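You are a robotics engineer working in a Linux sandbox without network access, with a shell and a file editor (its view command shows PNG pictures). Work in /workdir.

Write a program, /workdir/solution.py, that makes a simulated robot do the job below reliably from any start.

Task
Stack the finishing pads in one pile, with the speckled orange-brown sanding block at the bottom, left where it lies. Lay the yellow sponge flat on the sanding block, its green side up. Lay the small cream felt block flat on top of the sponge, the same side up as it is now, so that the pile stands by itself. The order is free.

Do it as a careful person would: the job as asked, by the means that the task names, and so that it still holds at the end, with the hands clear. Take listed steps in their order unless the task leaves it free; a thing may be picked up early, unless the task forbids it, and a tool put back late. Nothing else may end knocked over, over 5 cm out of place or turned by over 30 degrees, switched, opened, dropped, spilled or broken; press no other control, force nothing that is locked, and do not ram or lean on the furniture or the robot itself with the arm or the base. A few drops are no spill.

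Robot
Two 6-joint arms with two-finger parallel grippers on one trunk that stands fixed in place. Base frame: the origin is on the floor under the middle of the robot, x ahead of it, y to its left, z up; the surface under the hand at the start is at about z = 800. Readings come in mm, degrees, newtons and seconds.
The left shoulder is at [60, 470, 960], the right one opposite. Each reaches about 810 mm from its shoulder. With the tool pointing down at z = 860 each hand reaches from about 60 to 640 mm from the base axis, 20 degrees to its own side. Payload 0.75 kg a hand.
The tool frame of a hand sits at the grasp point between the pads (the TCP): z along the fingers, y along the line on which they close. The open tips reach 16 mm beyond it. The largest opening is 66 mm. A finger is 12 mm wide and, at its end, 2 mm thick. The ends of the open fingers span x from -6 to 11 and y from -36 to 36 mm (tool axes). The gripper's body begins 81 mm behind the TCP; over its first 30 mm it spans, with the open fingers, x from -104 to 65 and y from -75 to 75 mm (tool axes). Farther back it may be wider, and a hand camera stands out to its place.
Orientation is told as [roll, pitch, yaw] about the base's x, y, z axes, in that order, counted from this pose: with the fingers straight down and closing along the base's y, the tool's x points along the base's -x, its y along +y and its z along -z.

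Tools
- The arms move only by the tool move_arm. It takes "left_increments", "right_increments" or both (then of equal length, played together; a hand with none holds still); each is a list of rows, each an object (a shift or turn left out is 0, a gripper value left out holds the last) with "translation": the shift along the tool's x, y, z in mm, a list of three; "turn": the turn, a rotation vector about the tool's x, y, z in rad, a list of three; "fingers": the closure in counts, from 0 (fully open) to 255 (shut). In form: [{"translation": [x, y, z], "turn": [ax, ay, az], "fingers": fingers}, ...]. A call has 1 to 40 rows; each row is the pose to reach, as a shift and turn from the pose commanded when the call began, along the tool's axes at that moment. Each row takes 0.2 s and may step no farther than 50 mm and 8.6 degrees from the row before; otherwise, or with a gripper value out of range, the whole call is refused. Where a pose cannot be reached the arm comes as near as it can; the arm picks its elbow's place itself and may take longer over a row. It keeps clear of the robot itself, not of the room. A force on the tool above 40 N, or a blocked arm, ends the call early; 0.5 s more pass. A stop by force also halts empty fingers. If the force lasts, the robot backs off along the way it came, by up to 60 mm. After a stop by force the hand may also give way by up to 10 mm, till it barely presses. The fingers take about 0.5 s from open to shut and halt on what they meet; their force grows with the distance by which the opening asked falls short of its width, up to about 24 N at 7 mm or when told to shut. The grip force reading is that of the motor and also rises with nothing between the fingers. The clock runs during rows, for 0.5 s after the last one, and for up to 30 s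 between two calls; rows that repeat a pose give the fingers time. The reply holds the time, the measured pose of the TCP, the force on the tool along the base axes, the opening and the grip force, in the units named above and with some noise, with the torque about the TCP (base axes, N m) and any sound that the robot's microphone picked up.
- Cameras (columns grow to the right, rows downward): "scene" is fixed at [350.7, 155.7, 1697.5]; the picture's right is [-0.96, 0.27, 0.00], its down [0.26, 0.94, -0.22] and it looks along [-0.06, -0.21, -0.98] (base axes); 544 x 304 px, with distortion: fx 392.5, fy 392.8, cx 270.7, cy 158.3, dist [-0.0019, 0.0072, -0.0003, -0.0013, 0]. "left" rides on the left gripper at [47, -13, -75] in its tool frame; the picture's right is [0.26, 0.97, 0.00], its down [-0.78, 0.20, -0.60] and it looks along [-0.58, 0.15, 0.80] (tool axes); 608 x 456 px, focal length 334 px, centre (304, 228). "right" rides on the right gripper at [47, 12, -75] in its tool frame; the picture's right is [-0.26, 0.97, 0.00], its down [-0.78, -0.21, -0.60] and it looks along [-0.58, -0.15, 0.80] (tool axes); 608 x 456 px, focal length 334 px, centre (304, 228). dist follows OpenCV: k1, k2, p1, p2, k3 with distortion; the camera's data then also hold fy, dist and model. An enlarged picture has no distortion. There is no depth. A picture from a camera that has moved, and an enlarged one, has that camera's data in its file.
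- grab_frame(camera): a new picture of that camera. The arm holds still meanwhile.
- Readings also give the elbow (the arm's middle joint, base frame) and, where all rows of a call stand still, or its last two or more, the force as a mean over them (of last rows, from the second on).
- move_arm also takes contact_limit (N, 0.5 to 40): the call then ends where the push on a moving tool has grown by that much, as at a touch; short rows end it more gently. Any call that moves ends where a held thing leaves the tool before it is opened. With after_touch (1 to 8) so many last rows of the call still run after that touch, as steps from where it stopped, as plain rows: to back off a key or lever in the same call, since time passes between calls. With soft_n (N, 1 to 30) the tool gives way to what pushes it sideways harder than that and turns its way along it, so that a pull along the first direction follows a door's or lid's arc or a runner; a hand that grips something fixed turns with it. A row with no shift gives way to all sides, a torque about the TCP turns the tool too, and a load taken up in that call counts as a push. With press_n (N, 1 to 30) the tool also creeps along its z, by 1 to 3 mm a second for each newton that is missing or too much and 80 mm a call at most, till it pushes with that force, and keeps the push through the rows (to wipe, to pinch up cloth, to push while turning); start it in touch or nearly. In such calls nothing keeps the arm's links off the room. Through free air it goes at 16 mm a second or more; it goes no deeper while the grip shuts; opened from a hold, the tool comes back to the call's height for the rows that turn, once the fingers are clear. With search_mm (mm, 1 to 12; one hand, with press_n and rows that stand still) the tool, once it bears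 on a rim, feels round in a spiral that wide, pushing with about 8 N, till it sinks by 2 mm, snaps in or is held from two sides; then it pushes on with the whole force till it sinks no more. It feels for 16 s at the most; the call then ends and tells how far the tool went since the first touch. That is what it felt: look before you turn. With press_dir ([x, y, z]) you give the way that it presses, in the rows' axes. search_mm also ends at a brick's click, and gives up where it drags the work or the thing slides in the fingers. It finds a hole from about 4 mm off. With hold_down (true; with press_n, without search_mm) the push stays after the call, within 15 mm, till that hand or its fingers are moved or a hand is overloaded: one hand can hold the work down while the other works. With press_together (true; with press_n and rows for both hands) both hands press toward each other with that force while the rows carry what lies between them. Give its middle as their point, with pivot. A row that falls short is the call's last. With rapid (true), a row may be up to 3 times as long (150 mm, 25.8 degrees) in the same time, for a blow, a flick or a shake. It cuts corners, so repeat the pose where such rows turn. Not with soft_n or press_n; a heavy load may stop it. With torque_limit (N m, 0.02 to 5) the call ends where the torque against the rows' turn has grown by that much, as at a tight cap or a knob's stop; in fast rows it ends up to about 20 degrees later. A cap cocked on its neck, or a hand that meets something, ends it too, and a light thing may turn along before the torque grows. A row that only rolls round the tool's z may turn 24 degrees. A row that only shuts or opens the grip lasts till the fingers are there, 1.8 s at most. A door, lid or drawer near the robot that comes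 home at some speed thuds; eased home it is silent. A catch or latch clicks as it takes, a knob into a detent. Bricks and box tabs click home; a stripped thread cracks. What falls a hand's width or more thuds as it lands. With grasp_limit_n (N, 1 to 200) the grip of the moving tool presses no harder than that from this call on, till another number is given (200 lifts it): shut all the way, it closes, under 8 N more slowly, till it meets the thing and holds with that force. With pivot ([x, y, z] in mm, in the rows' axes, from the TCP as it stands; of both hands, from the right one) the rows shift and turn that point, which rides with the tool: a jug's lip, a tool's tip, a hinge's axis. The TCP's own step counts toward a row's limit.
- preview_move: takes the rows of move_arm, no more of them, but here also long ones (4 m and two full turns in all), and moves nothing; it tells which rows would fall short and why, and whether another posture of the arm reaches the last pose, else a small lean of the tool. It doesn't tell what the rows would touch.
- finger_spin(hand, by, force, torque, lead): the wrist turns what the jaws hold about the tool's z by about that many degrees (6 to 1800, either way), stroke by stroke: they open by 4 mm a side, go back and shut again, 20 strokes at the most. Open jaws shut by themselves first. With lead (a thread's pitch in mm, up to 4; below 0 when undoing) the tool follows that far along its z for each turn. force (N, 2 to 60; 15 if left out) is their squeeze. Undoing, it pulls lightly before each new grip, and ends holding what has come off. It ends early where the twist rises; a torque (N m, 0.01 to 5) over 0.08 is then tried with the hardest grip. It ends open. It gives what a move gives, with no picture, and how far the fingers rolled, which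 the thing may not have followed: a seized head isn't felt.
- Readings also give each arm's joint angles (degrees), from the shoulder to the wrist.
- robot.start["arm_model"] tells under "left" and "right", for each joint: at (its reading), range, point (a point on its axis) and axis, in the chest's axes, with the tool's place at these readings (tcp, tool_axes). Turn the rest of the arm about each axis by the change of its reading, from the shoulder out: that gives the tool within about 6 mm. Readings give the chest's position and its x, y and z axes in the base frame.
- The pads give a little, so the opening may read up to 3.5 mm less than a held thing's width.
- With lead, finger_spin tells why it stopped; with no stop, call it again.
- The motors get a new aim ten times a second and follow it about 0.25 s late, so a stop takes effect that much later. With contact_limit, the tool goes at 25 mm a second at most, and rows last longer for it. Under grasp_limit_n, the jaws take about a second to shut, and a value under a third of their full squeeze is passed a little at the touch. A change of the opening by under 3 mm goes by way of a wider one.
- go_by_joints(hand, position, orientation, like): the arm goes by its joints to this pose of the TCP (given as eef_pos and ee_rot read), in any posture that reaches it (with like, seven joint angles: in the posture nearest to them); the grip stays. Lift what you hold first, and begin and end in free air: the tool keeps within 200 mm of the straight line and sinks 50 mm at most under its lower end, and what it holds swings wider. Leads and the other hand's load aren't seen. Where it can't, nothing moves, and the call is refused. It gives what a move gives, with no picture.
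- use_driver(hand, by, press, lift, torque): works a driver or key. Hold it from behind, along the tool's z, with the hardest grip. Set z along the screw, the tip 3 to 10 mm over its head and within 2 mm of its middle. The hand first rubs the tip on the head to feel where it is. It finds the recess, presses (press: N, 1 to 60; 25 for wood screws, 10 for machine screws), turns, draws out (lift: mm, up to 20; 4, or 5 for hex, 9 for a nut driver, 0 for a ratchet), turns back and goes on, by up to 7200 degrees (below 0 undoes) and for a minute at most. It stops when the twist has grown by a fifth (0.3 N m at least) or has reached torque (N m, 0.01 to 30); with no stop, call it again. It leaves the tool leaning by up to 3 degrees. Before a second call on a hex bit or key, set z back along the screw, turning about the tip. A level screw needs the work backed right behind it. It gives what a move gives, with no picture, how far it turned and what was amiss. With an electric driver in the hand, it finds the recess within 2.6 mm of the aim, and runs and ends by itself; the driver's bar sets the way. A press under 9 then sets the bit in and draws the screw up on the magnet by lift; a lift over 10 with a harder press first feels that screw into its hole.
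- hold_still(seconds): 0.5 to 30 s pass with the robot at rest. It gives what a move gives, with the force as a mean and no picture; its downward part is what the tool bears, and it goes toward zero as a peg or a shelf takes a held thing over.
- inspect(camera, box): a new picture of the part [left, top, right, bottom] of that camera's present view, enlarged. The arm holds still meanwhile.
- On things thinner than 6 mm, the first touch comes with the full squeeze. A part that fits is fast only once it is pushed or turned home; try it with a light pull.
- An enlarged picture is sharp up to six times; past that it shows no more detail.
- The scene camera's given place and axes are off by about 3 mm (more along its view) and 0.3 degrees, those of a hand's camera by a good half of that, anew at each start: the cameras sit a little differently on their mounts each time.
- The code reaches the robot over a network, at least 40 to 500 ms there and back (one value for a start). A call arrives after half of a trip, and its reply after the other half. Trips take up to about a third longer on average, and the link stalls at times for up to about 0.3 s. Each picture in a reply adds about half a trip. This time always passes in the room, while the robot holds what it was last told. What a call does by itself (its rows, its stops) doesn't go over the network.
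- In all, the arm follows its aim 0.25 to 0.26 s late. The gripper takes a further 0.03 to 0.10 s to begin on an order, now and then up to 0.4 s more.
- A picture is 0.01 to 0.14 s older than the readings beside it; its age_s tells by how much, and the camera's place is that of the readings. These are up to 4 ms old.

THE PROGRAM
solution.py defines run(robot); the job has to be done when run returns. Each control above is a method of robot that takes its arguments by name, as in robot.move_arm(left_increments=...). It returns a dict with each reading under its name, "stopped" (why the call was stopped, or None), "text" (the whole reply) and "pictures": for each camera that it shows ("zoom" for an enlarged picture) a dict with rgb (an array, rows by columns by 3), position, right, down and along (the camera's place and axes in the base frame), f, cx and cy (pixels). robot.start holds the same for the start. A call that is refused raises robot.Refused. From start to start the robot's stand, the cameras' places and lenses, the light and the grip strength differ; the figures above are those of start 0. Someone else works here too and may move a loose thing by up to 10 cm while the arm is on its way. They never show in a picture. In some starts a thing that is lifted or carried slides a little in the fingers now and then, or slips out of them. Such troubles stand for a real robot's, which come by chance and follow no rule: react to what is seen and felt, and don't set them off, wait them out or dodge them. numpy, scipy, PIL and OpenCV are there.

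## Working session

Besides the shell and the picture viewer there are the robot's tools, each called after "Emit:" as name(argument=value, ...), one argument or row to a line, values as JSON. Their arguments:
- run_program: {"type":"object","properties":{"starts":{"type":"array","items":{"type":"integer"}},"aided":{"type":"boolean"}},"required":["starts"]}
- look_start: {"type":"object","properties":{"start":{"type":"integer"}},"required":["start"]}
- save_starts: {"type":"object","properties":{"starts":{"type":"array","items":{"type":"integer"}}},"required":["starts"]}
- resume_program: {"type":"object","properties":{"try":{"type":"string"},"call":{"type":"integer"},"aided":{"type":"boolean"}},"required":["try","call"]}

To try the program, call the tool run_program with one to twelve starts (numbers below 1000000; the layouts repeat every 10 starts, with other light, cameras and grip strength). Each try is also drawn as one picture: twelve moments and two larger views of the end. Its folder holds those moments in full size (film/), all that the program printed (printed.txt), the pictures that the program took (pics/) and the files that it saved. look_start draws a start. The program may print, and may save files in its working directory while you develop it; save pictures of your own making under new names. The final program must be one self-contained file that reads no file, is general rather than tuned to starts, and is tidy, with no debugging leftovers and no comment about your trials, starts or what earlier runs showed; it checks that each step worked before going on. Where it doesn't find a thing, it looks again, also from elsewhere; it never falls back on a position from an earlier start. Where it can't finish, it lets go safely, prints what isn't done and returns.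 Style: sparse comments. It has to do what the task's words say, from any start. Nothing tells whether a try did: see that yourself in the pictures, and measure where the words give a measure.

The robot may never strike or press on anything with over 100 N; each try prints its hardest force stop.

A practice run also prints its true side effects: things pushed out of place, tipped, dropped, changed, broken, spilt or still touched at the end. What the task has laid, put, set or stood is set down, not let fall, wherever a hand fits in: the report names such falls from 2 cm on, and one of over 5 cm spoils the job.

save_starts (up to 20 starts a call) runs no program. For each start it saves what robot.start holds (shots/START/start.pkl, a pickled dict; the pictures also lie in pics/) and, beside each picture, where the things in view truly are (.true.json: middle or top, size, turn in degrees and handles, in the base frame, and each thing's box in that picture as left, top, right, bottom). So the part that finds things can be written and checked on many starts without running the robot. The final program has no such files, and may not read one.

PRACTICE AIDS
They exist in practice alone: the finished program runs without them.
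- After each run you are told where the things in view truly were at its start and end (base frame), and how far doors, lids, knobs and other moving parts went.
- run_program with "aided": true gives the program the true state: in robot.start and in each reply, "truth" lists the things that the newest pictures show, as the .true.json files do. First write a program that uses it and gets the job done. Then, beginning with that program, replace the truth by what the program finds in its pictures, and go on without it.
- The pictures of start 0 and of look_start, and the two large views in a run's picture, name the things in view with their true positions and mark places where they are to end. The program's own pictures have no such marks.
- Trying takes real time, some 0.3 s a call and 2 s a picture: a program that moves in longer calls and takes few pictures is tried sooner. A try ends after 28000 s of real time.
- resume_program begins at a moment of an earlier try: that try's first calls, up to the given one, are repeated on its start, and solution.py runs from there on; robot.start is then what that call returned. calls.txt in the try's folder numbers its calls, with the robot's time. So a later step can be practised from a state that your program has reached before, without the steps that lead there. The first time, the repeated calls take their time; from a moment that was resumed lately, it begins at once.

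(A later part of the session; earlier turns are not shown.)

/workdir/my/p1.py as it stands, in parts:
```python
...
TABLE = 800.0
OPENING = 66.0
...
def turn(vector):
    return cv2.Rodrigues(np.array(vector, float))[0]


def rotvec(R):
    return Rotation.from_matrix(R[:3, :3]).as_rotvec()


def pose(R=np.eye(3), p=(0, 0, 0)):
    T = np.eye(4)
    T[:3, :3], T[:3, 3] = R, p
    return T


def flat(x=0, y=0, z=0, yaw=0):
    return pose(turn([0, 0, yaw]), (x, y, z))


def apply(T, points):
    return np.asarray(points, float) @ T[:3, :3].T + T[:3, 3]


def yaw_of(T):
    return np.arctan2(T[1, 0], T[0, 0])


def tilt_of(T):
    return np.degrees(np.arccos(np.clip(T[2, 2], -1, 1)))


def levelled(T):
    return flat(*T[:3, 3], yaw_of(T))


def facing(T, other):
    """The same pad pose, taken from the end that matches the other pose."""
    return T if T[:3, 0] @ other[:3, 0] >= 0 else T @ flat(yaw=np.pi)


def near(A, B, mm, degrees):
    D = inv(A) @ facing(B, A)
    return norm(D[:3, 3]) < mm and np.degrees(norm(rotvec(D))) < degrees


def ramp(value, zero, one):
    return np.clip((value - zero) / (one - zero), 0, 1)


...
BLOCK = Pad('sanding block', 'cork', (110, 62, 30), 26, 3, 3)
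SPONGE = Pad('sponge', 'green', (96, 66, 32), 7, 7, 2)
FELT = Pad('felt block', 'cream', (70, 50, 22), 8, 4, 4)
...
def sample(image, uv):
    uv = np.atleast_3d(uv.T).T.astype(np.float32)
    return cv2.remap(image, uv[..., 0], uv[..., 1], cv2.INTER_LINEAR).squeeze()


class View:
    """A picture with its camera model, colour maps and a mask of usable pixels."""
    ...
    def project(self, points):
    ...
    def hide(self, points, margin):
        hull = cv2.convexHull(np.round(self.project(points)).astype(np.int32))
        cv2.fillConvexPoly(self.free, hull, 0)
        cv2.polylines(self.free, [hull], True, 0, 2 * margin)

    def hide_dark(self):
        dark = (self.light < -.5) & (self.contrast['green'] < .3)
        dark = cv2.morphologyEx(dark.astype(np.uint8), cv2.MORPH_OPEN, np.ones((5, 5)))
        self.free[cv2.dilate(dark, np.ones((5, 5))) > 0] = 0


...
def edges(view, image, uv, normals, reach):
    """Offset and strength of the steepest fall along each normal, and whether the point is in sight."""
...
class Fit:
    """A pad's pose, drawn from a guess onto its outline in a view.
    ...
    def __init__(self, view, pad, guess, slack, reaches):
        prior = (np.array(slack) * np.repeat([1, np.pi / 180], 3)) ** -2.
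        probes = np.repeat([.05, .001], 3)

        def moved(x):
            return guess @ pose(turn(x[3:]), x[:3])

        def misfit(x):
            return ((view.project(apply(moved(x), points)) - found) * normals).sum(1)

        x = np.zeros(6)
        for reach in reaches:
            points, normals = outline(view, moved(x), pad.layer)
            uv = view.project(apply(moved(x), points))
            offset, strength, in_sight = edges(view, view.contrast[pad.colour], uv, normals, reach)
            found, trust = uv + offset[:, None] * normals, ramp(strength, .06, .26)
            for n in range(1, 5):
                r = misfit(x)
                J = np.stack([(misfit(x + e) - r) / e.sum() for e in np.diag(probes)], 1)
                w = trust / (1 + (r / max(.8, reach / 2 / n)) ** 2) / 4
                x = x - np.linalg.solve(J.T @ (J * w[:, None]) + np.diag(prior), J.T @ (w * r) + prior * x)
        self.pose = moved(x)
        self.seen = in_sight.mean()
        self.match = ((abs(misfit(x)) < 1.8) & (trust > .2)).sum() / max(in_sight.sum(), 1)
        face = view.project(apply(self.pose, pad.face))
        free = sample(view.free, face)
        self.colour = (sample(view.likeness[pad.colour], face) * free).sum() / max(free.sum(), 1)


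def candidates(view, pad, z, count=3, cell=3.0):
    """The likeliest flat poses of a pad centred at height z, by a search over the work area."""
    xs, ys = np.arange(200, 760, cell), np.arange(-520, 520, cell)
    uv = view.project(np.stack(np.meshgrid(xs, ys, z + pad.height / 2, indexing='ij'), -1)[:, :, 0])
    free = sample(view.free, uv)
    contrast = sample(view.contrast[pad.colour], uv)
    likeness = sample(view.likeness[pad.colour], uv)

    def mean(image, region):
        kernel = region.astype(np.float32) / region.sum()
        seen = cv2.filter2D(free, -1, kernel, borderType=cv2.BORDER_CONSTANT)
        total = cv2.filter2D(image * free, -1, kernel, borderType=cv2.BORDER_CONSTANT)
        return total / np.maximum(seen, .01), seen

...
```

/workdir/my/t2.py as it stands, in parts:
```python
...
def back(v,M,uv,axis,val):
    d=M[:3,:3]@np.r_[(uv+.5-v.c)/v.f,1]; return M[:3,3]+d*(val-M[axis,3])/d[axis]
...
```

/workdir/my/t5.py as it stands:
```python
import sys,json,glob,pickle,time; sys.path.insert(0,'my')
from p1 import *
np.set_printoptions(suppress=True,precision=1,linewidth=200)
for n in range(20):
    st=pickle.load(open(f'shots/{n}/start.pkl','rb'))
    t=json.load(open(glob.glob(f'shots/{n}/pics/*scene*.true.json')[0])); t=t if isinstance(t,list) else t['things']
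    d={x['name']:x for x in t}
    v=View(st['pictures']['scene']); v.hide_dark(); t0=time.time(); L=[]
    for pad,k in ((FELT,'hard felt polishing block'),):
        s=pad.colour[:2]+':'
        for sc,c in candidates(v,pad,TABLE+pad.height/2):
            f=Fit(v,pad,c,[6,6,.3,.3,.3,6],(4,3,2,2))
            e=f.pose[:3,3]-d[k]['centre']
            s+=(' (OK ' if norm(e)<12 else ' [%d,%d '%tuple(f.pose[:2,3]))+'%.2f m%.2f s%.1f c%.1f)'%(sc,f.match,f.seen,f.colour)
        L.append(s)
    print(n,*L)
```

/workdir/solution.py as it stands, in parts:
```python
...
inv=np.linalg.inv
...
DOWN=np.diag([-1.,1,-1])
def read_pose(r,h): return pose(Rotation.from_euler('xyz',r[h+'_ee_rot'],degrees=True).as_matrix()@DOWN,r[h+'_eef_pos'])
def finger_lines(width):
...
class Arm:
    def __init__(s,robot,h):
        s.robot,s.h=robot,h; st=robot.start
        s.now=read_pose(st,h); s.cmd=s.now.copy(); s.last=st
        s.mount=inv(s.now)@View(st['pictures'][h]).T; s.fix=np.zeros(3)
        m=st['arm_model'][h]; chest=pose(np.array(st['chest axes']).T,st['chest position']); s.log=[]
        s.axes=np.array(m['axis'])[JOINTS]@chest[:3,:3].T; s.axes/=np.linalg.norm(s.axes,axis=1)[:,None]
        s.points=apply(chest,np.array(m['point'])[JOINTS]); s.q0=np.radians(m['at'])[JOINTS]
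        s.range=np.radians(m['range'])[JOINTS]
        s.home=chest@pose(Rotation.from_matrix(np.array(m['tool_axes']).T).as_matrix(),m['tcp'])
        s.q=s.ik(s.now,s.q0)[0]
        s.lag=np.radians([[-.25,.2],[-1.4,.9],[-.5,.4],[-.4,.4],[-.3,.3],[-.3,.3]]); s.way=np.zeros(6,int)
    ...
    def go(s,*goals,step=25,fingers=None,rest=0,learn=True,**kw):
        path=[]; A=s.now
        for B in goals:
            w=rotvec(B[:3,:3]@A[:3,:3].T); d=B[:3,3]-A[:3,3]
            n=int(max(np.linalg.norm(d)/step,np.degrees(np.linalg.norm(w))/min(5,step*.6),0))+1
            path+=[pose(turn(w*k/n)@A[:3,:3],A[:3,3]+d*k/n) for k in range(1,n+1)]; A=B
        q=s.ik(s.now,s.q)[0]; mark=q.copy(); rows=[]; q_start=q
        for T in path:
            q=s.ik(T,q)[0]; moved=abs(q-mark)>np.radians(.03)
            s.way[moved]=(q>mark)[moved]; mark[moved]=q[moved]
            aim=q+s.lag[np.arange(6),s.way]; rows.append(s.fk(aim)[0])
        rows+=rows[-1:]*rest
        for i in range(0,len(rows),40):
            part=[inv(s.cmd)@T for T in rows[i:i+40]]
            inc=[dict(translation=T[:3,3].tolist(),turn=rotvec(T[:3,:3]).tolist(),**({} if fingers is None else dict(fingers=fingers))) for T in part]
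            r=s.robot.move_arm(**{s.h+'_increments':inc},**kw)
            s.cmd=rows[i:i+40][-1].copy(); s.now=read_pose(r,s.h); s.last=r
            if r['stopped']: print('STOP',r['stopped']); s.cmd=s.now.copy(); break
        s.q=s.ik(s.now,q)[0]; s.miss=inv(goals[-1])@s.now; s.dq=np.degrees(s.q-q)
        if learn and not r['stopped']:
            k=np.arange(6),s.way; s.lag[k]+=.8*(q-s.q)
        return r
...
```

```bash
cd /workdir && python3 - <<'E'
s=open('my/p1.py').read()
i=s.index("def candidates(")
s=s[:i]+'''def candidates(view, pad, z, count=3, cell=3.5):
    """The likeliest flat poses of a pad centred at height z, by a search over the work area."""
    xs, ys = np.arange(200, 740, cell), np.arange(-500, 500, cell)
    uv = view.project(np.stack(np.meshgrid(xs, ys, z + pad.height / 2, indexing='ij'), -1)[:, :, 0])
    free, contrast, likeness = (sample(m, uv) for m in
                                (view.free, view.contrast[pad.colour], view.likeness[pad.colour]))
    layers = np.dstack([contrast * free, likeness * free, free])

    def means(region):
        sums = cv2.filter2D(layers, -1, np.float32(region / region.sum()), borderType=cv2.BORDER_CONSTANT)
        seen = np.maximum(sums[..., 2], .01)
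        return sums[..., 0] / seen, sums[..., 1] / seen, seen

    half = int((np.hypot(pad.length, pad.width) / 2 + 12) / cell)
    a, b = np.mgrid[-half:half + 1, -half:half + 1] * cell
    yaws, scores = np.radians(np.arange(0, 180, 10)), []
    for yaw in yaws:
        u, v = a * np.cos(yaw) + b * np.sin(yaw), b * np.cos(yaw) - a * np.sin(yaw)
        du, dv = abs(u) - pad.length / 2, abs(v) - pad.width / 2
        steps, weights = [], []
        for side, out in (((dv < 0) & (u > 0), du), ((dv < 0) & (u < 0), du),
                          ((du < 0) & (v > 0), dv), ((du < 0) & (v < 0), dv)):
            inner, outer = means(side & (abs(out + 7) < 5)), means(side & (abs(out - 7) < 5))
            steps.append(np.clip(inner[0] - outer[0], -1, 1))
            weights.append(ramp(np.minimum(inner[2], outer[2]), .1, .5))
        steps, weights = np.array(steps), np.array(weights)
        overall = (steps * weights).sum(0) / (weights.sum(0) + .5)
        weakest = np.where(weights > .5, steps, overall).min(0)
        _, alike, seen = means((du < -2) & (dv < -2))
        scores.append((overall + weakest) / 2 * alike ** 2 * ramp(seen, .15, .5))
    best, which, poses = np.max(scores, 0), np.argmax(scores, 0), []
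    for _ in range(count):
        i, j = np.unravel_index(best.argmax(), best.shape)
        if best[i, j] < .1:
            break
        poses.append((best[i, j], flat(xs[i], ys[j], z, yaws[which[i, j]])))
        cv2.circle(best, (int(j), int(i)), int(pad.width / 2 / cell), 0, -1)
    return poses
'''
s=s.replace("self.match = ((abs(misfit(x)) < 1.8) & (trust > .2)).sum() / max(in_sight.sum(), 1)","self.match = trust[abs(misfit(x)) < 1.8].sum() / max(in_sight.sum(), 1)")
open('my/p1.py','w').write(s)
E
time python3 my/t5.py
```

```text
0 cr: (OK 0.94 m1.00 s1.0 c1.0) [450,-491 0.73 m0.90 s0.5 c1.0) [379,-472 0.57 m0.87 s0.1 c1.0)
1 cr: (OK 0.94 m1.00 s1.0 c1.0) [650,-497 0.66 m0.69 s0.7 c1.0) [651,-488 0.45 m0.58 s0.6 c0.9)
2 cr: (OK 0.94 m1.00 s0.7 c1.0) [417,139 0.48 m0.56 s0.5 c1.0) [448,152 0.30 m0.36 s0.7 c1.0)
3 cr: [583,-467 0.52 m0.56 s0.9 c1.0) (OK 0.50 m0.77 s0.8 c0.8) [615,-489 0.49 m0.46 s0.8 c1.0)
4 cr: (OK 0.94 m1.00 s1.0 c1.0) [306,-403 0.53 m0.53 s0.3 c1.0) [479,160 0.40 m0.52 s1.0 c1.0)
5 cr: (OK 0.92 m1.00 s1.0 c1.0) [596,-498 0.67 m0.57 s0.7 c1.0) [633,-171 0.49 m0.77 s1.0 c0.9)
6 cr: (OK 0.94 m1.00 s1.0 c1.0) [412,-501 0.69 m0.28 s0.7 c1.0) [394,-482 0.61 m0.20 s0.3 c1.0)
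7 cr: (OK 0.94 m1.00 s1.0 c1.0) [301,126 0.31 m0.44 s0.7 c1.0) [310,266 0.24 m0.51 s1.0 c1.0)
8 cr: (OK 0.94 m1.00 s1.0 c1.0) [644,-180 0.46 m0.77 s0.6 c0.8) [601,-262 0.30 m0.52 s0.6 c0.8)
9 cr: (OK 0.94 m1.00 s1.0 c1.0) [574,-296 0.50 m0.76 s0.6 c0.8) [578,-470 0.40 m0.63 s0.7 c1.0)
10 cr: (OK 0.94 m1.00 s1.0 c1.0) [485,-81 0.22 m0.51 s1.0 c1.0) [586,336 0.22 m0.44 s0.3 c0.9)
11 cr: (OK 0.94 m1.00 s1.0 c1.0) [318,-487 0.31 m0.33 s1.0 c1.0) [229,-465 0.29 m0.19 s0.5 c0.9)
12 cr: (OK 0.94 m0.97 s0.7 c1.0) [423,137 0.48 m0.57 s0.6 c1.0) [557,190 0.34 m0.57 s1.0 c1.0)
13 cr: (OK 0.94 m1.00 s0.8 c1.0) [594,-455 0.58 m0.97 s0.3 c0.9) [425,163 0.58 m0.51 s0.6 c1.0)
14 cr: (OK 0.94 m1.00 s1.0 c1.0) [532,-130 0.24 m0.53 s1.0 c1.0) [298,502 0.23 m0.24 s1.0 c0.9)
15 cr: (OK 0.94 m1.00 s1.0 c1.0) [635,-183 0.47 m0.66 s0.5 c0.9) [591,-497 0.39 m0.37 s0.6 c0.9)
16 cr: (OK 0.94 m1.00 s1.0 c1.0) [634,-128 0.40 m0.78 s1.0 c0.9) [589,-467 0.38 m0.68 s0.9 c1.0)
17 cr: (OK 0.94 m1.00 s1.0 c1.0) [433,-311 0.29 m0.43 s0.6 c1.0) [538,-132 0.24 m0.52 s1.0 c1.0)
18 cr: (OK 0.94 m1.00 s1.0 c1.0) [406,-314 0.29 m0.37 s0.7 c1.0) [468,-491 0.24 m0.28 s1.0 c1.0)
19 cr: (OK 0.94 m1.00 s1.0 c1.0) [423,212 0.26 m0.25 s0.9 c0.9) [575,242 0.25 m0.55 s1.0 c1.0)
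real	0m21.735s
user	0m21.724s
sys	0m0.051s
```

```bash
cd /workdir && cat >> my/p1.py <<'E'


def search(view, pad, z, slack, reaches):
    """Fits of the pad anywhere in the view, the most convincing first."""
    rated = []
    for score, guess in candidates(view, pad, z):
        fit = Fit(view, pad, guess, slack, reaches)
        if fit.match > .55 and fit.colour > .6 and fit.seen > .25:
            rated.append((score * fit.match * fit.colour * fit.seen ** .5, fit))
    return [fit for _, fit in sorted(rated, key=lambda pair: -pair[0])]
E
cat > my/p2.py <<'E'


# -------------------------------------------------------------------- arms

def tool(x, z, lean):
    """Tool pose in a pad's frame: fingertips at (x, 0, z), pointing down and toward +x by lean degrees.

    Held this way round, the hand's camera looks straight down between the fingers.
    """
    R = turn([0, -np.radians(lean), 0]) @ np.diag([1., -1, -1])
    return pose(R, [x, 0, z] - R @ (-1.2, 0, 15.5))


def finger(side, width):
    """Corners of a finger's silhouette in the tool frame, from its root round the tip and back."""
    corners = np.array([(15.7, 17.5, -20), (8.4, 2.7, 15.4), (8.4, 0, 15.4), (-1.2, 0, 15.5), (-13.8, 3.5, -20)])
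    return (corners + (0, width / 2, 0)) * (1, side, 1)


def mount_shift(view, width):
    """The camera's offset from its stated place, seen from the fingers' edges; the view is in the tool frame."""
    part = np.linspace(.15, .85, 10)[:, None]
    points, along = [], []
    for side, k in itertools.product((1, -1), (0, 2, 3)):
        a, b = finger(side, width)[k:k + 2]
        points.append(a + part * (b - a))
        along.append(np.tile(side * (b - a), (len(part), 1)))
    points, along, shift = np.vstack(points), np.vstack(along), np.zeros(3)
    for reach in (24, 16, 10, 6, 4, 3):
        uv = view.project(points - shift)
        normals = (view.project(points - shift + .01 * along) - uv)[:, ::-1] * [-1, 1]
        normals /= norm(normals, axis=1, keepdims=True)
        offset, strength, _ = edges(view, -view.light, uv, normals, reach)
        J = np.stack([((view.project(points - shift - e) - uv) * normals).sum(1) / .1 for e in .1 * np.eye(3)], 1)
        change = np.zeros(3)
        for n in range(1, 6):
            r = J @ change - offset
            w = (strength > .25) / (1 + (r / max(.7, reach / n ** 2)) ** 2)
            change = np.linalg.solve(J.T @ (J * w[:, None]) + np.eye(3), J.T @ (w * offset) - shift)
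        shift += change
    return shift, np.mean((abs(r) < 1) & (strength > .25))


class Stopped(Exception):
    """A move ended early, or a check failed."""


class Arm:
    JOINTS = [0, 1, 3, 4, 5, 6]
    WRIST = (0, 0, -200)

    def __init__(self, robot, hand):
        self.robot, self.hand = robot, hand
        self.side = 1 if hand == 'left' else -1
        start = robot.start
        self.update(start)
        self.command = self.read
        self.mount = inv(self.read) @ View(start['pictures'][hand]).pose
        self.shift, self.shift_quality = np.zeros(3), .3
        self.twist = np.eye(4)  # from the tool's orientation as read to the true one

        model = start['arm_model'][hand]
        chest = pose(np.array(start['chest axes']).T, start['chest position'])
        axes = np.array(model['axis'])[self.JOINTS] @ chest[:3, :3].T
        self.axes = axes / norm(axes, axis=1, keepdims=True)
        self.points = apply(chest, np.array(model['point'])[self.JOINTS])
        self.home_angles = np.radians(model['at'])[self.JOINTS]
        self.home = chest @ pose(Rotation.from_matrix(np.array(model['tool_axes']).T).as_matrix(), model['tcp'])
        self.limits = np.radians(model['range'])[self.JOINTS].T
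        self.shoulder = self.points[1]
        self.angles = self.solve(self.read, self.home_angles)
        # Friction leaves each joint short of its aim; this is learned per joint and direction.
        self.lag = np.radians([[-.25, .2], [-1.4, .9], [-.5, .4], [-.4, .4], [-.3, .3], [-.3, .3]])
        self.way = np.zeros(6, int)

    @property
    def now(self):
        return self.read @ self.twist

    def update(self, reply):
        R = Rotation.from_euler('xyz', reply[self.hand + '_ee_rot'], degrees=True).as_matrix()
        self.read = pose(R @ np.diag([-1., 1, -1]), reply[self.hand + '_eef_pos'])
        self.width = reply[self.hand + '_width']

    def forward(self, angles):
        T, axes, points = np.eye(4), [], []
        for axis, point, change in zip(self.axes, self.points, angles - self.home_angles):
            axes.append(T[:3, :3] @ axis)
            points.append(apply(T, point))
            R = turn(axis * change)
            T = T @ pose(R, point - R @ point)
        T = T @ self.home
        return T, np.r_[np.cross(axes, T[:3, 3] - points).T, 200 * np.array(axes).T]

    def solve(self, goal, angles):
        for _ in range(30):
            T, J = self.forward(angles)
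            error = np.r_[goal[:3, 3] - T[:3, 3], 200 * rotvec(goal @ inv(T))]
            if norm(error) < .01:
                break
            step = np.linalg.solve(J.T @ J + 30 * np.eye(6), J.T @ error)
            angles = np.clip(angles + step / max(1, abs(step).max() / .4), *self.limits)
        return angles

    def wrist(self, T):
        return apply(T @ self.twist.T, self.WRIST) - self.shoulder

    def heading(self, T):
        x, y, _ = self.wrist(T)
        return np.arctan2(y, x)

    def turnout(self, T):
        """The tool's yaw from the arm's heading; the wrist's roll cannot pass through 0 or 2 pi."""
        T_read = T @ self.twist.T
        return (np.arctan2(T_read[0, 1], -T_read[1, 1]) - self.heading(T)) % (2 * np.pi)

    def within_reach(self, T, stretch=597):
        x, y, z = self.wrist(T)
        excess = max(0, 1 - np.sqrt(max(stretch ** 2 - z ** 2, 0)) / np.hypot(x, y))
        return flat(-excess * x, -excess * y) @ T

    def send(self, rows):
        reply = self.robot.move_arm(**{self.hand + '_increments': rows})
        self.update(reply)
        if reply['stopped']:
            self.command = self.read
            raise Stopped(reply['stopped'])

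    def go(self, *goals, step=25):
        """Move the tool along straight lines, at most step mm a row."""
        path, A = [], self.read
        for goal in goals:
            B = self.within_reach(goal) @ self.twist.T
            w, d = rotvec(B @ inv(A)), B[:3, 3] - A[:3, 3]
            n = int(max(norm(d) / step, np.degrees(norm(w)) / min(5, .6 * step))) + 1
            path += [pose(turn(w * k / n) @ A[:3, :3], A[:3, 3] + d * k / n) for k in range(1, n + 1)]
            A = B
        first = angles = self.solve(self.read, self.angles)
        mark, aims = angles.copy(), []
        for T in path:
            angles = self.solve(T, angles)
            moving = abs(angles - mark) > np.radians(.03)
            self.way[moving], mark[moving] = (angles > mark)[moving], angles[moving]
            aims.append(self.forward(angles + self.lag[range(6), self.way])[0])
        for i in range(0, len(aims), 40):
            rows = [inv(self.command) @ T for T in aims[i:i + 40]]
            self.command = aims[i:i + 40][-1]
            self.angles = angles
            self.send([{'translation': T[:3, 3].tolist(), 'turn': rotvec(T).tolist()} for T in rows])
        self.angles = self.solve(self.read, angles)
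        if step > 6:
            short = np.clip(angles - self.angles, -.02, .02)
            self.lag[range(6), self.way] += .8 * short * (abs(angles - first) > np.radians(.3))

    def travel(self, goal):
        """Go through free air, turning the way round that the wrist allows."""
        now = self.now
        swing = self.turnout(goal) + self.heading(goal) - self.turnout(now) - self.heading(now)
        middle = pose(turn([0, 0, swing / 2]) @ now[:3, :3], (now[:3, 3] + goal[:3, 3]) / 2)
        self.go(*([middle] if abs(swing) > 2.5 else []), goal, step=35)

    def rise(self, z):
        self.go(flat(z=max(0, z - self.now[2, 3])) @ self.now, step=15)

    def park(self):
        rest = flat(280, 350 * self.side, TABLE + 190, -self.side * np.pi / 2) @ tool(0, 0, 20)
        if norm(self.now[:3, 3] - rest[:3, 3]) > 30:
            self.travel(rest)

    def grip(self, closure):
        self.send([{'fingers': closure}] * 3)

    def look(self):
        view = View(self.robot.grab_frame(camera=self.hand)['pictures'][self.hand])
        self.read = view.pose @ inv(self.mount)
        if self.width > OPENING - 1 and self.shift_quality < .7:
            view.pose = self.mount
            shift, quality = mount_shift(view, OPENING)
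            if quality > self.shift_quality:
                self.shift, self.shift_quality = shift, quality
        view.pose = self.now @ pose(p=self.shift) @ self.mount
        for side in (1, -1):
            corners = finger(side, self.width)
            roots = corners[[0, 4]] + 1.1 * (corners[[0, 4]] - corners[[1, 3]])
            view.hide(apply(self.now, np.r_[corners, roots]), 4)
        return view

    def level(self, seen, yaw):
        """Learn the orientation error from a pad known to lie flat at this yaw; gives its corrected pose."""
        fix = pose(flat(yaw=yaw)[:3, :3] @ seen[:3, :3].T)
        change = pose(self.now[:3, :3].T @ fix[:3, :3] @ self.now[:3, :3])
        if np.degrees(norm(rotvec(self.twist @ change))) > 12:
            return seen
        relative = inv(self.now) @ seen
        self.twist = self.twist @ change
        return self.now @ relative
E
cat > my/p3.py <<'E'


# --------------------------------------------------------------------- job

class Grasp:
    """Fingertips at (x, z) in the pad's frame, reached by coming down lead mm farther out."""

    def __init__(self, lean, x, z, lead, closure):
        self.lean, self.x, self.z, self.lead, self.closure = lean, x, z, lead, closure
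        self.hold = tool(x, z, lean)
        self.down = tool(x + lead, z, lean)
        self.clear = tool(x + lead, z + 32, lean)


# The sponge is as wide as the open jaws: they slide on over its rounded far corners and pinch it lightly.
GRASPS = {SPONGE: [Grasp(lean, 50, -9, 16, 38) for lean in (28, 33)],
          FELT: [Grasp(lean, x, -5, 0, 255) for lean, x in ((25, 8), (30, 4), (35, 0), (35, -8))]}
SUPPORT = {SPONGE: BLOCK, FELT: SPONGE}
CLOSE = (30, 24, 18, 14, 10, 7, 4, 3, 3)


def on_top(pad, support, place):
    return place @ flat(z=(support.height + pad.height) / 2)


class Job:
    def __init__(self, robot):
        self.robot = robot
        self.arms = [Arm(robot, 'left'), Arm(robot, 'right')]
        self.places = {}

    def rests_on(self, pad, support, margin):
        if pad not in self.places or support not in self.places:
            return False
        D = inv(on_top(pad, support, self.places[support])) @ self.places[pad]
        return norm(D[:2, 3]) < margin and abs(D[2, 3]) < 10 and tilt_of(D) < 8

    def survey(self):
        for arm in self.arms:
            arm.park()
        view = View(self.robot.grab_frame(camera='scene')['pictures']['scene'])
        view.hide_dark()
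        for pad, upper in ((FELT, None), (SPONGE, FELT), (BLOCK, SPONGE)):
            if self.rests_on(upper, pad, 50):
                continue
            old = self.places.pop(pad, None)
            z = TABLE + pad.height / 2 if old is None else old[2, 3]
            fits = search(view, pad, z, (6, 6, .3, .3, .3, 6), (4, 3, 2, 2))
            if old is not None and any(near(old, fit.pose, 20, 12) for fit in fits):
                self.places[pad] = old
            elif fits:
                self.places[pad] = levelled(fits[0].pose)
            else:
                raise Stopped(f'the {pad.name} is not in sight')

    def examine(self, arm, pad, place, lean, height=100):
        """Look down on a pad from close by; gives its pose, from the same end as the guess."""
        arm.travel(arm.within_reach(place @ tool(15, height, lean), 575))
        view = arm.look()
        slack = (15, 15, 10, 6, 6, 8)
        fit = Fit(view, pad, place, slack, CLOSE)
        if not (fit.match > .6 and fit.colour > .6 and fit.seen > .4):
            fits = search(view, pad, place[2, 3], slack, CLOSE[2:])
            if not fits:
                del self.places[pad]
                raise Stopped(f'the {pad.name} is not where it was')
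            fit = fits[0]
        seen = facing(fit.pose, place)
        same = near(place, seen, 30, 13)
        self.places[pad] = arm.level(seen, yaw_of(place if same else seen))
        if not same:
            raise Stopped(f'the {pad.name} has been moved')
        return self.places[pad]

    def ways(self, pad, start, goal, arms):
        """Costed ways to take the pad from start to goal with one hand."""
        ends = (np.eye(4), flat(yaw=np.pi))
        for arm, a, b, grasp, skew in itertools.product(arms, ends, ends, GRASPS[pad], (0, -8, 8, -16, 16)):
            source, target = start @ a, goal @ b @ flat(yaw=np.radians(skew))
            poses = [source @ grasp.clear, target @ grasp.clear]
            stretch = max(norm(arm.wrist(T)) for T in poses)
            turnouts = np.degrees([arm.turnout(T) for T in poses])
            if stretch < 592 and np.ptp(turnouts) < 150 and abs(turnouts - 180).max() < 172:
                cost = max(0, stretch - 565) + abs(skew) + .3 * grasp.lean - .3 * grasp.x
                yield cost, arm, grasp, source, target

    def plan(self, pad, arms):
        support = SUPPORT[pad]
        goal = on_top(pad, support, self.places[support])
        ways = list(self.ways(pad, self.places[pad], goal, arms))
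        if not ways:
            raise Stopped(f'the {pad.name} is out of reach')
        return min(ways, key=lambda way: way[0])[1:]

    def pick(self, arm, pad, grasp, place):
        """Take the pad; gives its pose in the tool frame."""
        place = self.examine(arm, pad, place, grasp.lean)
        place = self.examine(arm, pad, place, grasp.lean, 55)
        for stage in (grasp.clear, grasp.down):
            arm.go(place @ stage, step=8)
            fit = Fit(arm.look(), pad, place, (4, 4, 2, 1, 1, 2), CLOSE[1:])
            if fit.match < .5 or not near(place, fit.pose, 10, 8):
                raise Stopped(f'the {pad.name} is not under the fingers')
            place = fit.pose
        arm.go(place @ grasp.hold, step=3)
        held = inv(arm.now) @ place
        arm.grip(grasp.closure)
        arm.go(flat(z=22) @ arm.now, step=8)
        return self.in_hand(arm, arm.look(), pad, held)

    def in_hand(self, arm, view, pad, held):
        fit = Fit(view, pad, arm.now @ held, (6, 3, 3, 2, 5, 3), CLOSE)
        if fit.match < .5 or fit.colour < .6:
            raise Stopped(f'the {pad.name} is not in the fingers')
        return inv(arm.now) @ fit.pose

    def transfer(self, pad):
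        support = SUPPORT[pad]
        arm, grasp, source, target = self.plan(pad, self.arms)
        self.examine(arm, support, facing(self.places[support], target), grasp.lean)
        arm, grasp, source, target = self.plan(pad, [arm])
        held = self.pick(arm, pad, grasp, source)

        offset = flat(-25, 0, 14) if pad is SPONGE else flat(5, 14 * arm.side, 14)
        station = target @ offset
        here = arm.now @ held
        arm.go(flat(z=station[2, 3] - here[2, 3]) @ arm.now, station @ inv(held), step=15)
        view = arm.look()
        held = self.in_hand(arm, view, pad, held)
        view.hide(apply(arm.now @ held, pad.body), 4)
        fit = Fit(view, support, self.places[support], (4, 4, 2, 1, 1, 2), CLOSE[2:])
        arm.go(flat(z=8) @ target @ inv(held), step=8)
        arm.go(flat(z=-1) @ target @ inv(held), step=3)
        self.places[pad] = arm.now @ held
        arm.grip(0)
        arm.go(flat(z=1) @ arm.now @ inv(grasp.hold) @ grasp.down, step=4)
        arm.go(flat(z=32) @ arm.now, step=8)
        self.examine(arm, pad, target, grasp.lean)

    def stack(self):
        for _ in range(5):
            try:
                self.survey()
                todo = [pad for pad in (SPONGE, FELT) if not self.rests_on(pad, SUPPORT[pad], 10)]
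                if not todo:
                    return True
                self.transfer(todo[0])
            except Stopped as why:
                print(why)
                for arm in self.arms:
                    arm.grip(0)
                    arm.rise(TABLE + 130)
        return False


def run(robot):
    print('The pile stands.' if Job(robot).stack() else 'The pile is not finished.')
E
cat > my/dev.py <<'E'


# ---- development wrapper
import sys, pickle
_run, _Fit, _go, _look = run, Fit.__init__, Arm.go, Arm.look
np.set_printoptions(suppress=True, precision=1, linewidth=200)
class Spy:
    def __init__(s, r): s.r, s.start, s.Refused, s.n, s.t, s.truth = r, r.start, r.Refused, 0, 0, {}; s.note(r.start)
    def note(s, rep):
        s.t = rep.get('t', s.t)
        for x in rep.get('truth') or []: s.truth[x['name']] = x
    def __getattr__(s, k):
        def f(**kw):
            rep = getattr(s.r, k)(**kw); s.n += 1; s.note(rep); s.last = rep
            if rep.get('stopped'): log('STOP', rep['stopped'])
            return rep
        return f
OUT = open('out.txt', 'w'); SPY = None; NAME = {BLOCK: 'sanding block', SPONGE: 'sponge', FELT: 'hard felt polishing block'}; FITS = []
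def log(*a): print('%3d %5.1f' % (SPY.n, SPY.t), *a, file=OUT, flush=True)
def fit_init(self, view, pad, guess, slack, reaches):
    _Fit(self, view, pad, guess, slack, reaches)
    who = sys._getframe(1).f_code.co_name; D = inv(guess) @ self.pose; t = SPY.truth.get(NAME[pad])
    if view.dist is None or self.match > .7:
        log('%-8s %-5s' % (who, pad.colour), 'm%.2f s%.2f c%.2f' % (self.match, self.seen, self.colour), 'at', self.pose[:3, 3].round(), 'd', D[:3, 3], np.degrees(rotvec(D)),
        '' if t is None else 'err %s' % (self.pose[:3, 3] - t['centre']).round())
    FITS.append(dict(n=SPY.n, who=who, pad=pad.colour, pose=self.pose, guess=guess, cam=view.pose, slack=slack, reaches=reaches, free=np.packbits(view.free > .5), q=(self.match, self.seen, self.colour), truth=t))
def go(self, *goals, **kw):
    try: _go(self, *goals, **kw)
    finally:
        D = inv(goals[-1]) @ self.now; d = self.now[:3, 3] - goals[-1][:3, 3]
        if norm(d) > 2 or norm(rotvec(D)) > .03: log('   miss', self.hand, sys._getframe(1).f_code.co_name, d, np.degrees(rotvec(D)), 'stretch %d' % norm(self.wrist(self.now)))
_plan, _level = Job.plan, Arm.level
def plan(self, *a):
    r = _plan(self, *a); log('plan', r[0].hand, r[1].lean, r[1].x, r[3][:3, 3].round(), 'yaw %.0f' % np.degrees(yaw_of(r[3])), 'stretch %d' % norm(r[0].wrist(r[3] @ r[1].clear))); return r
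def level(self, *a):
    r = _level(self, *a); log('   twist', np.degrees(rotvec(self.twist)), 'shift', self.shift, '%.2f' % self.shift_quality); return r
Fit.__init__, Arm.go, Job.plan, Arm.level = fit_init, go, plan, level
_print = print
def print(*a, **k):
    if not k: log('SAY', *a)
    _print(*a, **k)
def run(robot):
    global SPY
    SPY = Spy(robot)
    try: _run(SPY)
    finally: pickle.dump(FITS, open('fits.pkl', 'wb'))
E
cat > my/mk.sh <<'E'
#!/bin/sh
cd /workdir
cat my/p1.py my/p2.py my/p3.py > my/sol.py
if [ "$1" = final ]; then cp my/sol.py solution.py; else cat my/sol.py my/dev.py $1 > solution.py; fi
python3 -m py_compile solution.py
E
chmod +x my/mk.sh; my/mk.sh; cat > my/t6.py <<'E'
import sys,pickle; sys.path.insert(0,'my')
from sol import *
np.set_printoptions(suppress=True,precision=1,linewidth=200)
class R: pass
for n in (0,1,2):
    r=R(); r.start=pickle.load(open(f'shots/{n}/start.pkl','rb')); j=Job(r)
    c=[(435,0),(485,-50),(435,-50)][n]
    j.places={BLOCK:flat(*c,815,np.pi/2),SPONGE:flat(c[0],c[1]-180,816,np.pi/2),FELT:flat(c[0],c[1]+180,811,np.pi/2)}
    for pad in (SPONGE,FELT):
        a,g,s,t=j.plan(pad,j.arms); print(pad.name,a.hand,g.lean,g.x,np.degrees([yaw_of(s),yaw_of(t)]),norm(a.wrist(t@g.clear)),np.degrees(a.turnout(t@g.clear)))
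        j.places[pad]=t
for a in j.arms:
    rest = flat(280, 350 * a.side, TABLE + 190, -a.side * np.pi / 2) @ tool(0, 0, 20)
    q=a.solve(rest,a.angles); print(a.shoulder,np.degrees(q),norm(a.forward(q)[0]-rest),np.degrees(a.limits), np.degrees([a.turnout(a.now),a.turnout(rest)]))
E
python3 my/t6.py
```

```text
sponge right 33 50 [90. 90.] 570.0198525900028 41.79803998194637
felt block left 25 8 [-90. -90.] 556.4868680915266 315.990765819332
sponge right 33 50 [90. 90.] 570.6136317964919 48.99745286386041
felt block left 35 -8 [-90. -74.] 566.2446612556836 331.3966674271503
sponge right 28 50 [90. 90.] 547.3072128345516 44.19385407423052
felt block left 35 0 [-90. -90.] 558.8555763029206 316.6730076700481
[ 60.1 470.1 959.8] [ 12.2 -24.  126.6  20.4  74.   97.1] 4.0854530792257294e-05 [[-175. -104.    2. -175. -105. -175.]
 [ 175.   70.  178.  175.  126.  175.]] [234.3 282.2]
[  59.9 -469.9  959.8] [ 12.2 -24.  126.6  20.4  74.   97. ] 0.005397996814056412 [[-175. -104.    2. -175. -105. -175.]
 [ 175.   70.  178.  175.  126.  175.]] [161.1  77.9]
```

Emit:
run_program(
  starts=[0,1,2],
  aided=true,
)

```text
start 0: the program ran to its end; ended at 89 s after 67 calls; force stops 0; side effects: none; picture: runs/010_start0/film.png
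truly, at the start (base frame, mm): sponge middle [435.0, -180.0, 816.0]; sanding block middle [435.0, 0.0, 815.0], turned -90.0 degrees; hard felt polishing block middle [435.0, 180.0, 811.0], turned -90.0 degrees; left long clamp screw handle middle [651.0, 232.0, 852.0], turned to 0.0 degrees (shut -3888.0, open 216.0); right long clamp screw handle middle [656.0, -77.0, 852.0], turned to -0.0 degrees (shut -3024.0, open 1080.0); left long clamp clutch tab middle [689.0, 267.0, 853.0], turned to -0.0 degrees (shut 0.0, open 9.0); pine scrap middle [590.0, -280.0, 809.0], turned -20.0 degrees; battery pack middle [525.0, -406.0, 826.0], turned -90.0 degrees; left long clamp sliding jaw middle [704.0, 284.0, 853.0], slid to 876.5 (shut 68.0, open 1000.0)
truly, at the end (base frame, mm): sponge middle [414.0, 0.0, 846.0]; sanding block middle [428.0, 1.0, 815.0], turned -91.0 degrees; hard felt polishing block middle [436.0, -4.0, 873.0], turned -93.0 degrees; battery pack middle [525.0, -406.0, 826.0], turned -90.0 degrees; pine scrap middle [590.0, -280.0, 809.0], turned -20.0 degrees; driver trigger middle [624.0, -422.0, 826.0], slid to -0.0 (shut 0.0, open 8.0); cordless driver middle [618.0, -410.0, 826.0], turned -90.0 degrees; left long clamp screw handle middle [651.0, 232.0, 852.0], turned to 0.0 degrees (shut -3888.0, open 216.0); pine block with screws middle [555.0, -650.0, 819.0], turned -90.0 degrees
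truly, parts that move: left long clamp screw handle turns from -3888 (shut) to 216 (open) degrees: 0 at the start, 0 to 0 on the way, 0 at the end; right long clamp screw handle turns from -3024 (shut) to 1080 (open) degrees: -0 at the start, -0 to -0 on the way, -0 at the end; left long clamp clutch tab turns from 0 (shut) to 9 (open) degrees: -0 at the start, -0 to -0 on the way, -0 at the end; left long clamp sliding jaw slides from 68 (shut) to 1000 (open) mm: 876.5 at the start, 876.5 to 876.5 on the way, 876.5 at the end; driver trigger slides from 0 (shut) to 8 (open) mm: -0 at the start, -0 to -0 on the way, -0 at the end; driver chuck turns from 0 (shut) to 360 (open) degrees: 0 at the start, 0 to 0 on the way, 0 at the end; right long clamp clutch tab turns from 0 (shut) to 9 (open) degrees: -0 at the start, -0 to -0 on the way, -0 at the end; right long clamp sliding jaw slides from 68 (shut) to 1000 (open) mm: 871.4 at the start, 871.4 to 871.4 on the way, 871.4 at the end
the sponge is not in sight
the sponge is not in sight
the sponge is not in sight
The pile is not finished.

start 1: the program crashed; ended at 49 s after 33 calls; force stops 0; side effects: none; picture: runs/010_start1/film.png
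truly, at the start (base frame, mm): sponge middle [485.0, -230.0, 816.0]; sanding block middle [485.0, -50.0, 815.0], turned -90.0 degrees; hard felt polishing block middle [485.0, 130.0, 811.0], turned -90.0 degrees; battery pack middle [575.0, -456.0, 826.0], turned -90.0 degrees; pine scrap middle [640.0, -330.0, 809.0], turned -20.0 degrees; left long clamp screw handle middle [701.0, 182.0, 852.0], turned to 0.0 degrees (shut -3888.0, open 216.0); right long clamp screw handle middle [706.0, -127.0, 852.0], turned to -0.0 degrees (shut -3024.0, open 1080.0); left long clamp clutch tab middle [739.0, 217.0, 853.0], turned to -0.0 degrees (shut 0.0, open 9.0)
truly, at the end (base frame, mm): sponge middle [489.0, -49.0, 846.0]; sanding block middle [485.0, -50.0, 815.0], turned -90.0 degrees; hard felt polishing block middle [485.0, 130.0, 811.0], turned -90.0 degrees; right long clamp screw handle middle [706.0, -127.0, 852.0], turned to -0.0 degrees (shut -3024.0, open 1080.0); battery pack middle [575.0, -456.0, 826.0], turned -90.0 degrees; right long clamp clutch tab middle [750.0, -177.0, 853.0], turned to -0.0 degrees (shut 0.0, open 9.0); near cross clamp middle [849.0, -275.0, 837.0], turned -90.0 degrees; pine scrap middle [640.0, -330.0, 809.0], turned -20.0 degrees; right long clamp swivel pad middle [812.0, -135.0, 852.0], slid to -0.0 (shut -21.0, open 8.0); right long clamp sliding jaw middle [765.0, -192.0, 853.0], slid to 871.4 (shut 68.0, open 1000.0)
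truly, parts that move: left long clamp screw handle turns from -3888 (shut) to 216 (open) degrees: 0 at the start, 0 to 0 on the way, 0 at the end; right long clamp screw handle turns from -3024 (shut) to 1080 (open) degrees: -0 at the start, -0 to -0 on the way, -0 at the end; left long clamp clutch tab turns from 0 (shut) to 9 (open) degrees: -0 at the start, -0 to -0 on the way, -0 at the end; right long clamp clutch tab turns from 0 (shut) to 9 (open) degrees: -0 at the start, -0 to -0 on the way, -0 at the end; right long clamp sliding jaw slides from 68 (shut) to 1000 (open) mm: 871.4 at the start, 871.4 to 871.4 on the way, 871.4 at the end; right long clamp swivel pad slides from -21 (shut) to 8 (open) mm: -0 at the start, -0 to -0 on the way, -0 at the end; left long clamp sliding jaw slides from 68 (shut) to 1000 (open) mm: 876.5 at the start, 876.5 to 876.5 on the way, 876.5 at the end; left long clamp swivel pad slides from -27 (shut) to 2 (open) mm: 0 at the start, 0 to 0 on the way, 0 at the end
Traceback (most recent call last):
  File "solution.py", line 666, in run
    try: _run(SPY)
         ~~~~^^^^^
  File "solution.py", line 621, in run
    print('The pile stands.' if Job(robot).stack() else 'The pile is not finished.')
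                                ~~~~~~~~~~~~~~~~^^
  File "solution.py", line 611, in stack
    self.transfer(todo[0])
    ~~~~~~~~~~~~~^^^^^^^^^
  File "solution.py", line 586, in transfer
    held = self.pick(arm, pad, grasp, source)
  File "solution.py", line 562, in pick
    place = self.examine(arm, pad, place, grasp.lean, 55)
  File "solution.py", line 522, in examine
    arm.travel(arm.within_reach(place @ tool(15, height, lean), 575))
    ~~~~~~~~~~^^^^^^^^^^^^^^^^^^^^^^^^^^^^^^^^^^^^^^^^^^^^^^^^^^^^^^^
  File "solution.py", line 428, in travel
    self.go(*([middle] if abs(swing) > 2.5 else []), goal, step=35)
    ~~~~~~~^^^^^^^^^^^^^^^^^^^^^^^^^^^^^^^^^^^^^^^^^^^^^^^^^^^^^^^^
  File "solution.py", line 649, in go
    try: _go(self, *goals, **kw)
         ~~~^^^^^^^^^^^^^^^^^^^^
  File "solution.py", line 417, in go
    self.send([{'translation': T[:3, 3].tolist(), 'turn': rotvec(T).tolist()} for T in rows])
    ~~~~~~~~~^^^^^^^^^^^^^^^^^^^^^^^^^^^^^^^^^^^^^^^^^^^^^^^^^^^^^^^^^^^^^^^^^^^^^^^^^^^^^^^^
  File "solution.py", line 391, in send
    reply = self.robot.move_arm(**{self.hand + '_increments': rows})
  File "solution.py", line 635, in f
    rep = getattr(s.r, k)(**kw); s.n += 1; s.note(rep); s.last = rep
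Refused: row 1 steps farther than a row can; nothing moved

start 2: the program ran to its end; ended at 92 s after 67 calls; force stops 0; side effects: sponge doesn't lie flat; picture: runs/010_start2/film.png
truly, at the start (base frame, mm): sponge middle [435.0, -230.0, 816.0]; sanding block middle [435.0, -50.0, 815.0], turned -90.0 degrees; hard felt polishing block middle [435.0, 130.0, 811.0], turned -90.0 degrees; battery pack middle [525.0, -456.0, 826.0], turned -90.0 degrees; pine scrap middle [590.0, -330.0, 809.0], turned -20.0 degrees; cordless driver middle [618.0, -460.0, 826.0], turned -90.0 degrees; driver trigger middle [624.0, -472.0, 826.0], slid to -0.0 (shut 0.0, open 8.0); right long clamp screw handle middle [656.0, -127.0, 852.0], turned to -0.0 degrees (shut -3024.0, open 1080.0); right long clamp clutch tab middle [700.0, -177.0, 853.0], turned to -0.0 degrees (shut 0.0, open 9.0); right long clamp sliding jaw middle [715.0, -192.0, 853.0], slid to 871.4 (shut 68.0, open 1000.0); left long clamp screw handle middle [651.0, 182.0, 852.0], turned to 0.0 degrees (shut -3888.0, open 216.0); near cross clamp sliding jaw middle [779.0, -228.0, 837.0], slid to 458.2 (shut 68.0, open 1000.0); left long clamp clutch tab middle [689.0, 217.0, 853.0], turned to -0.0 degrees (shut 0.0, open 9.0); near cross clamp clutch tab middle [795.0, -243.0, 837.0], turned to -0.0 degrees (shut 0.0, open 9.0); right long clamp swivel pad middle [762.0, -135.0, 852.0], slid to -0.0 (shut -21.0, open 8.0); left long clamp sliding jaw middle [704.0, 234.0, 853.0], slid to 876.5 (shut 68.0, open 1000.0)
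truly, at the end (base frame, mm): sponge middle [377.0, -67.0, 831.0]; sanding block middle [435.0, -50.0, 815.0], turned -90.0 degrees; hard felt polishing block middle [438.0, -50.0, 841.0], turned -91.0 degrees; battery pack middle [525.0, -456.0, 826.0], turned -90.0 degrees; pine scrap middle [590.0, -330.0, 809.0], turned -20.0 degrees
truly, parts that move: driver trigger slides from 0 (shut) to 8 (open) mm: -0 at the start, -0 to -0 on the way, -0 at the end; right long clamp screw handle turns from -3024 (shut) to 1080 (open) degrees: -0 at the start, -0 to -0 on the way, -0 at the end; right long clamp clutch tab turns from 0 (shut) to 9 (open) degrees: -0 at the start, -0 to -0 on the way, -0 at the end; right long clamp sliding jaw slides from 68 (shut) to 1000 (open) mm: 871.4 at the start, 871.4 to 871.4 on the way, 871.4 at the end; left long clamp screw handle turns from -3888 (shut) to 216 (open) degrees: 0 at the start, 0 to 0 on the way, 0 at the end; near cross clamp sliding jaw slides from 68 (shut) to 1000 (open) mm: 458.2 at the start, 458.2 to 458.2 on the way, 458.2 at the end; left long clamp clutch tab turns from 0 (shut) to 9 (open) degrees: -0 at the start, -0 to -0 on the way, -0 at the end; near cross clamp clutch tab turns from 0 (shut) to 9 (open) degrees: -0 at the start, -0 to -0 on the way, -0 at the end
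the sponge is not in sight
the sponge is out of reach
the sponge is out of reach
The pile is not finished.
```

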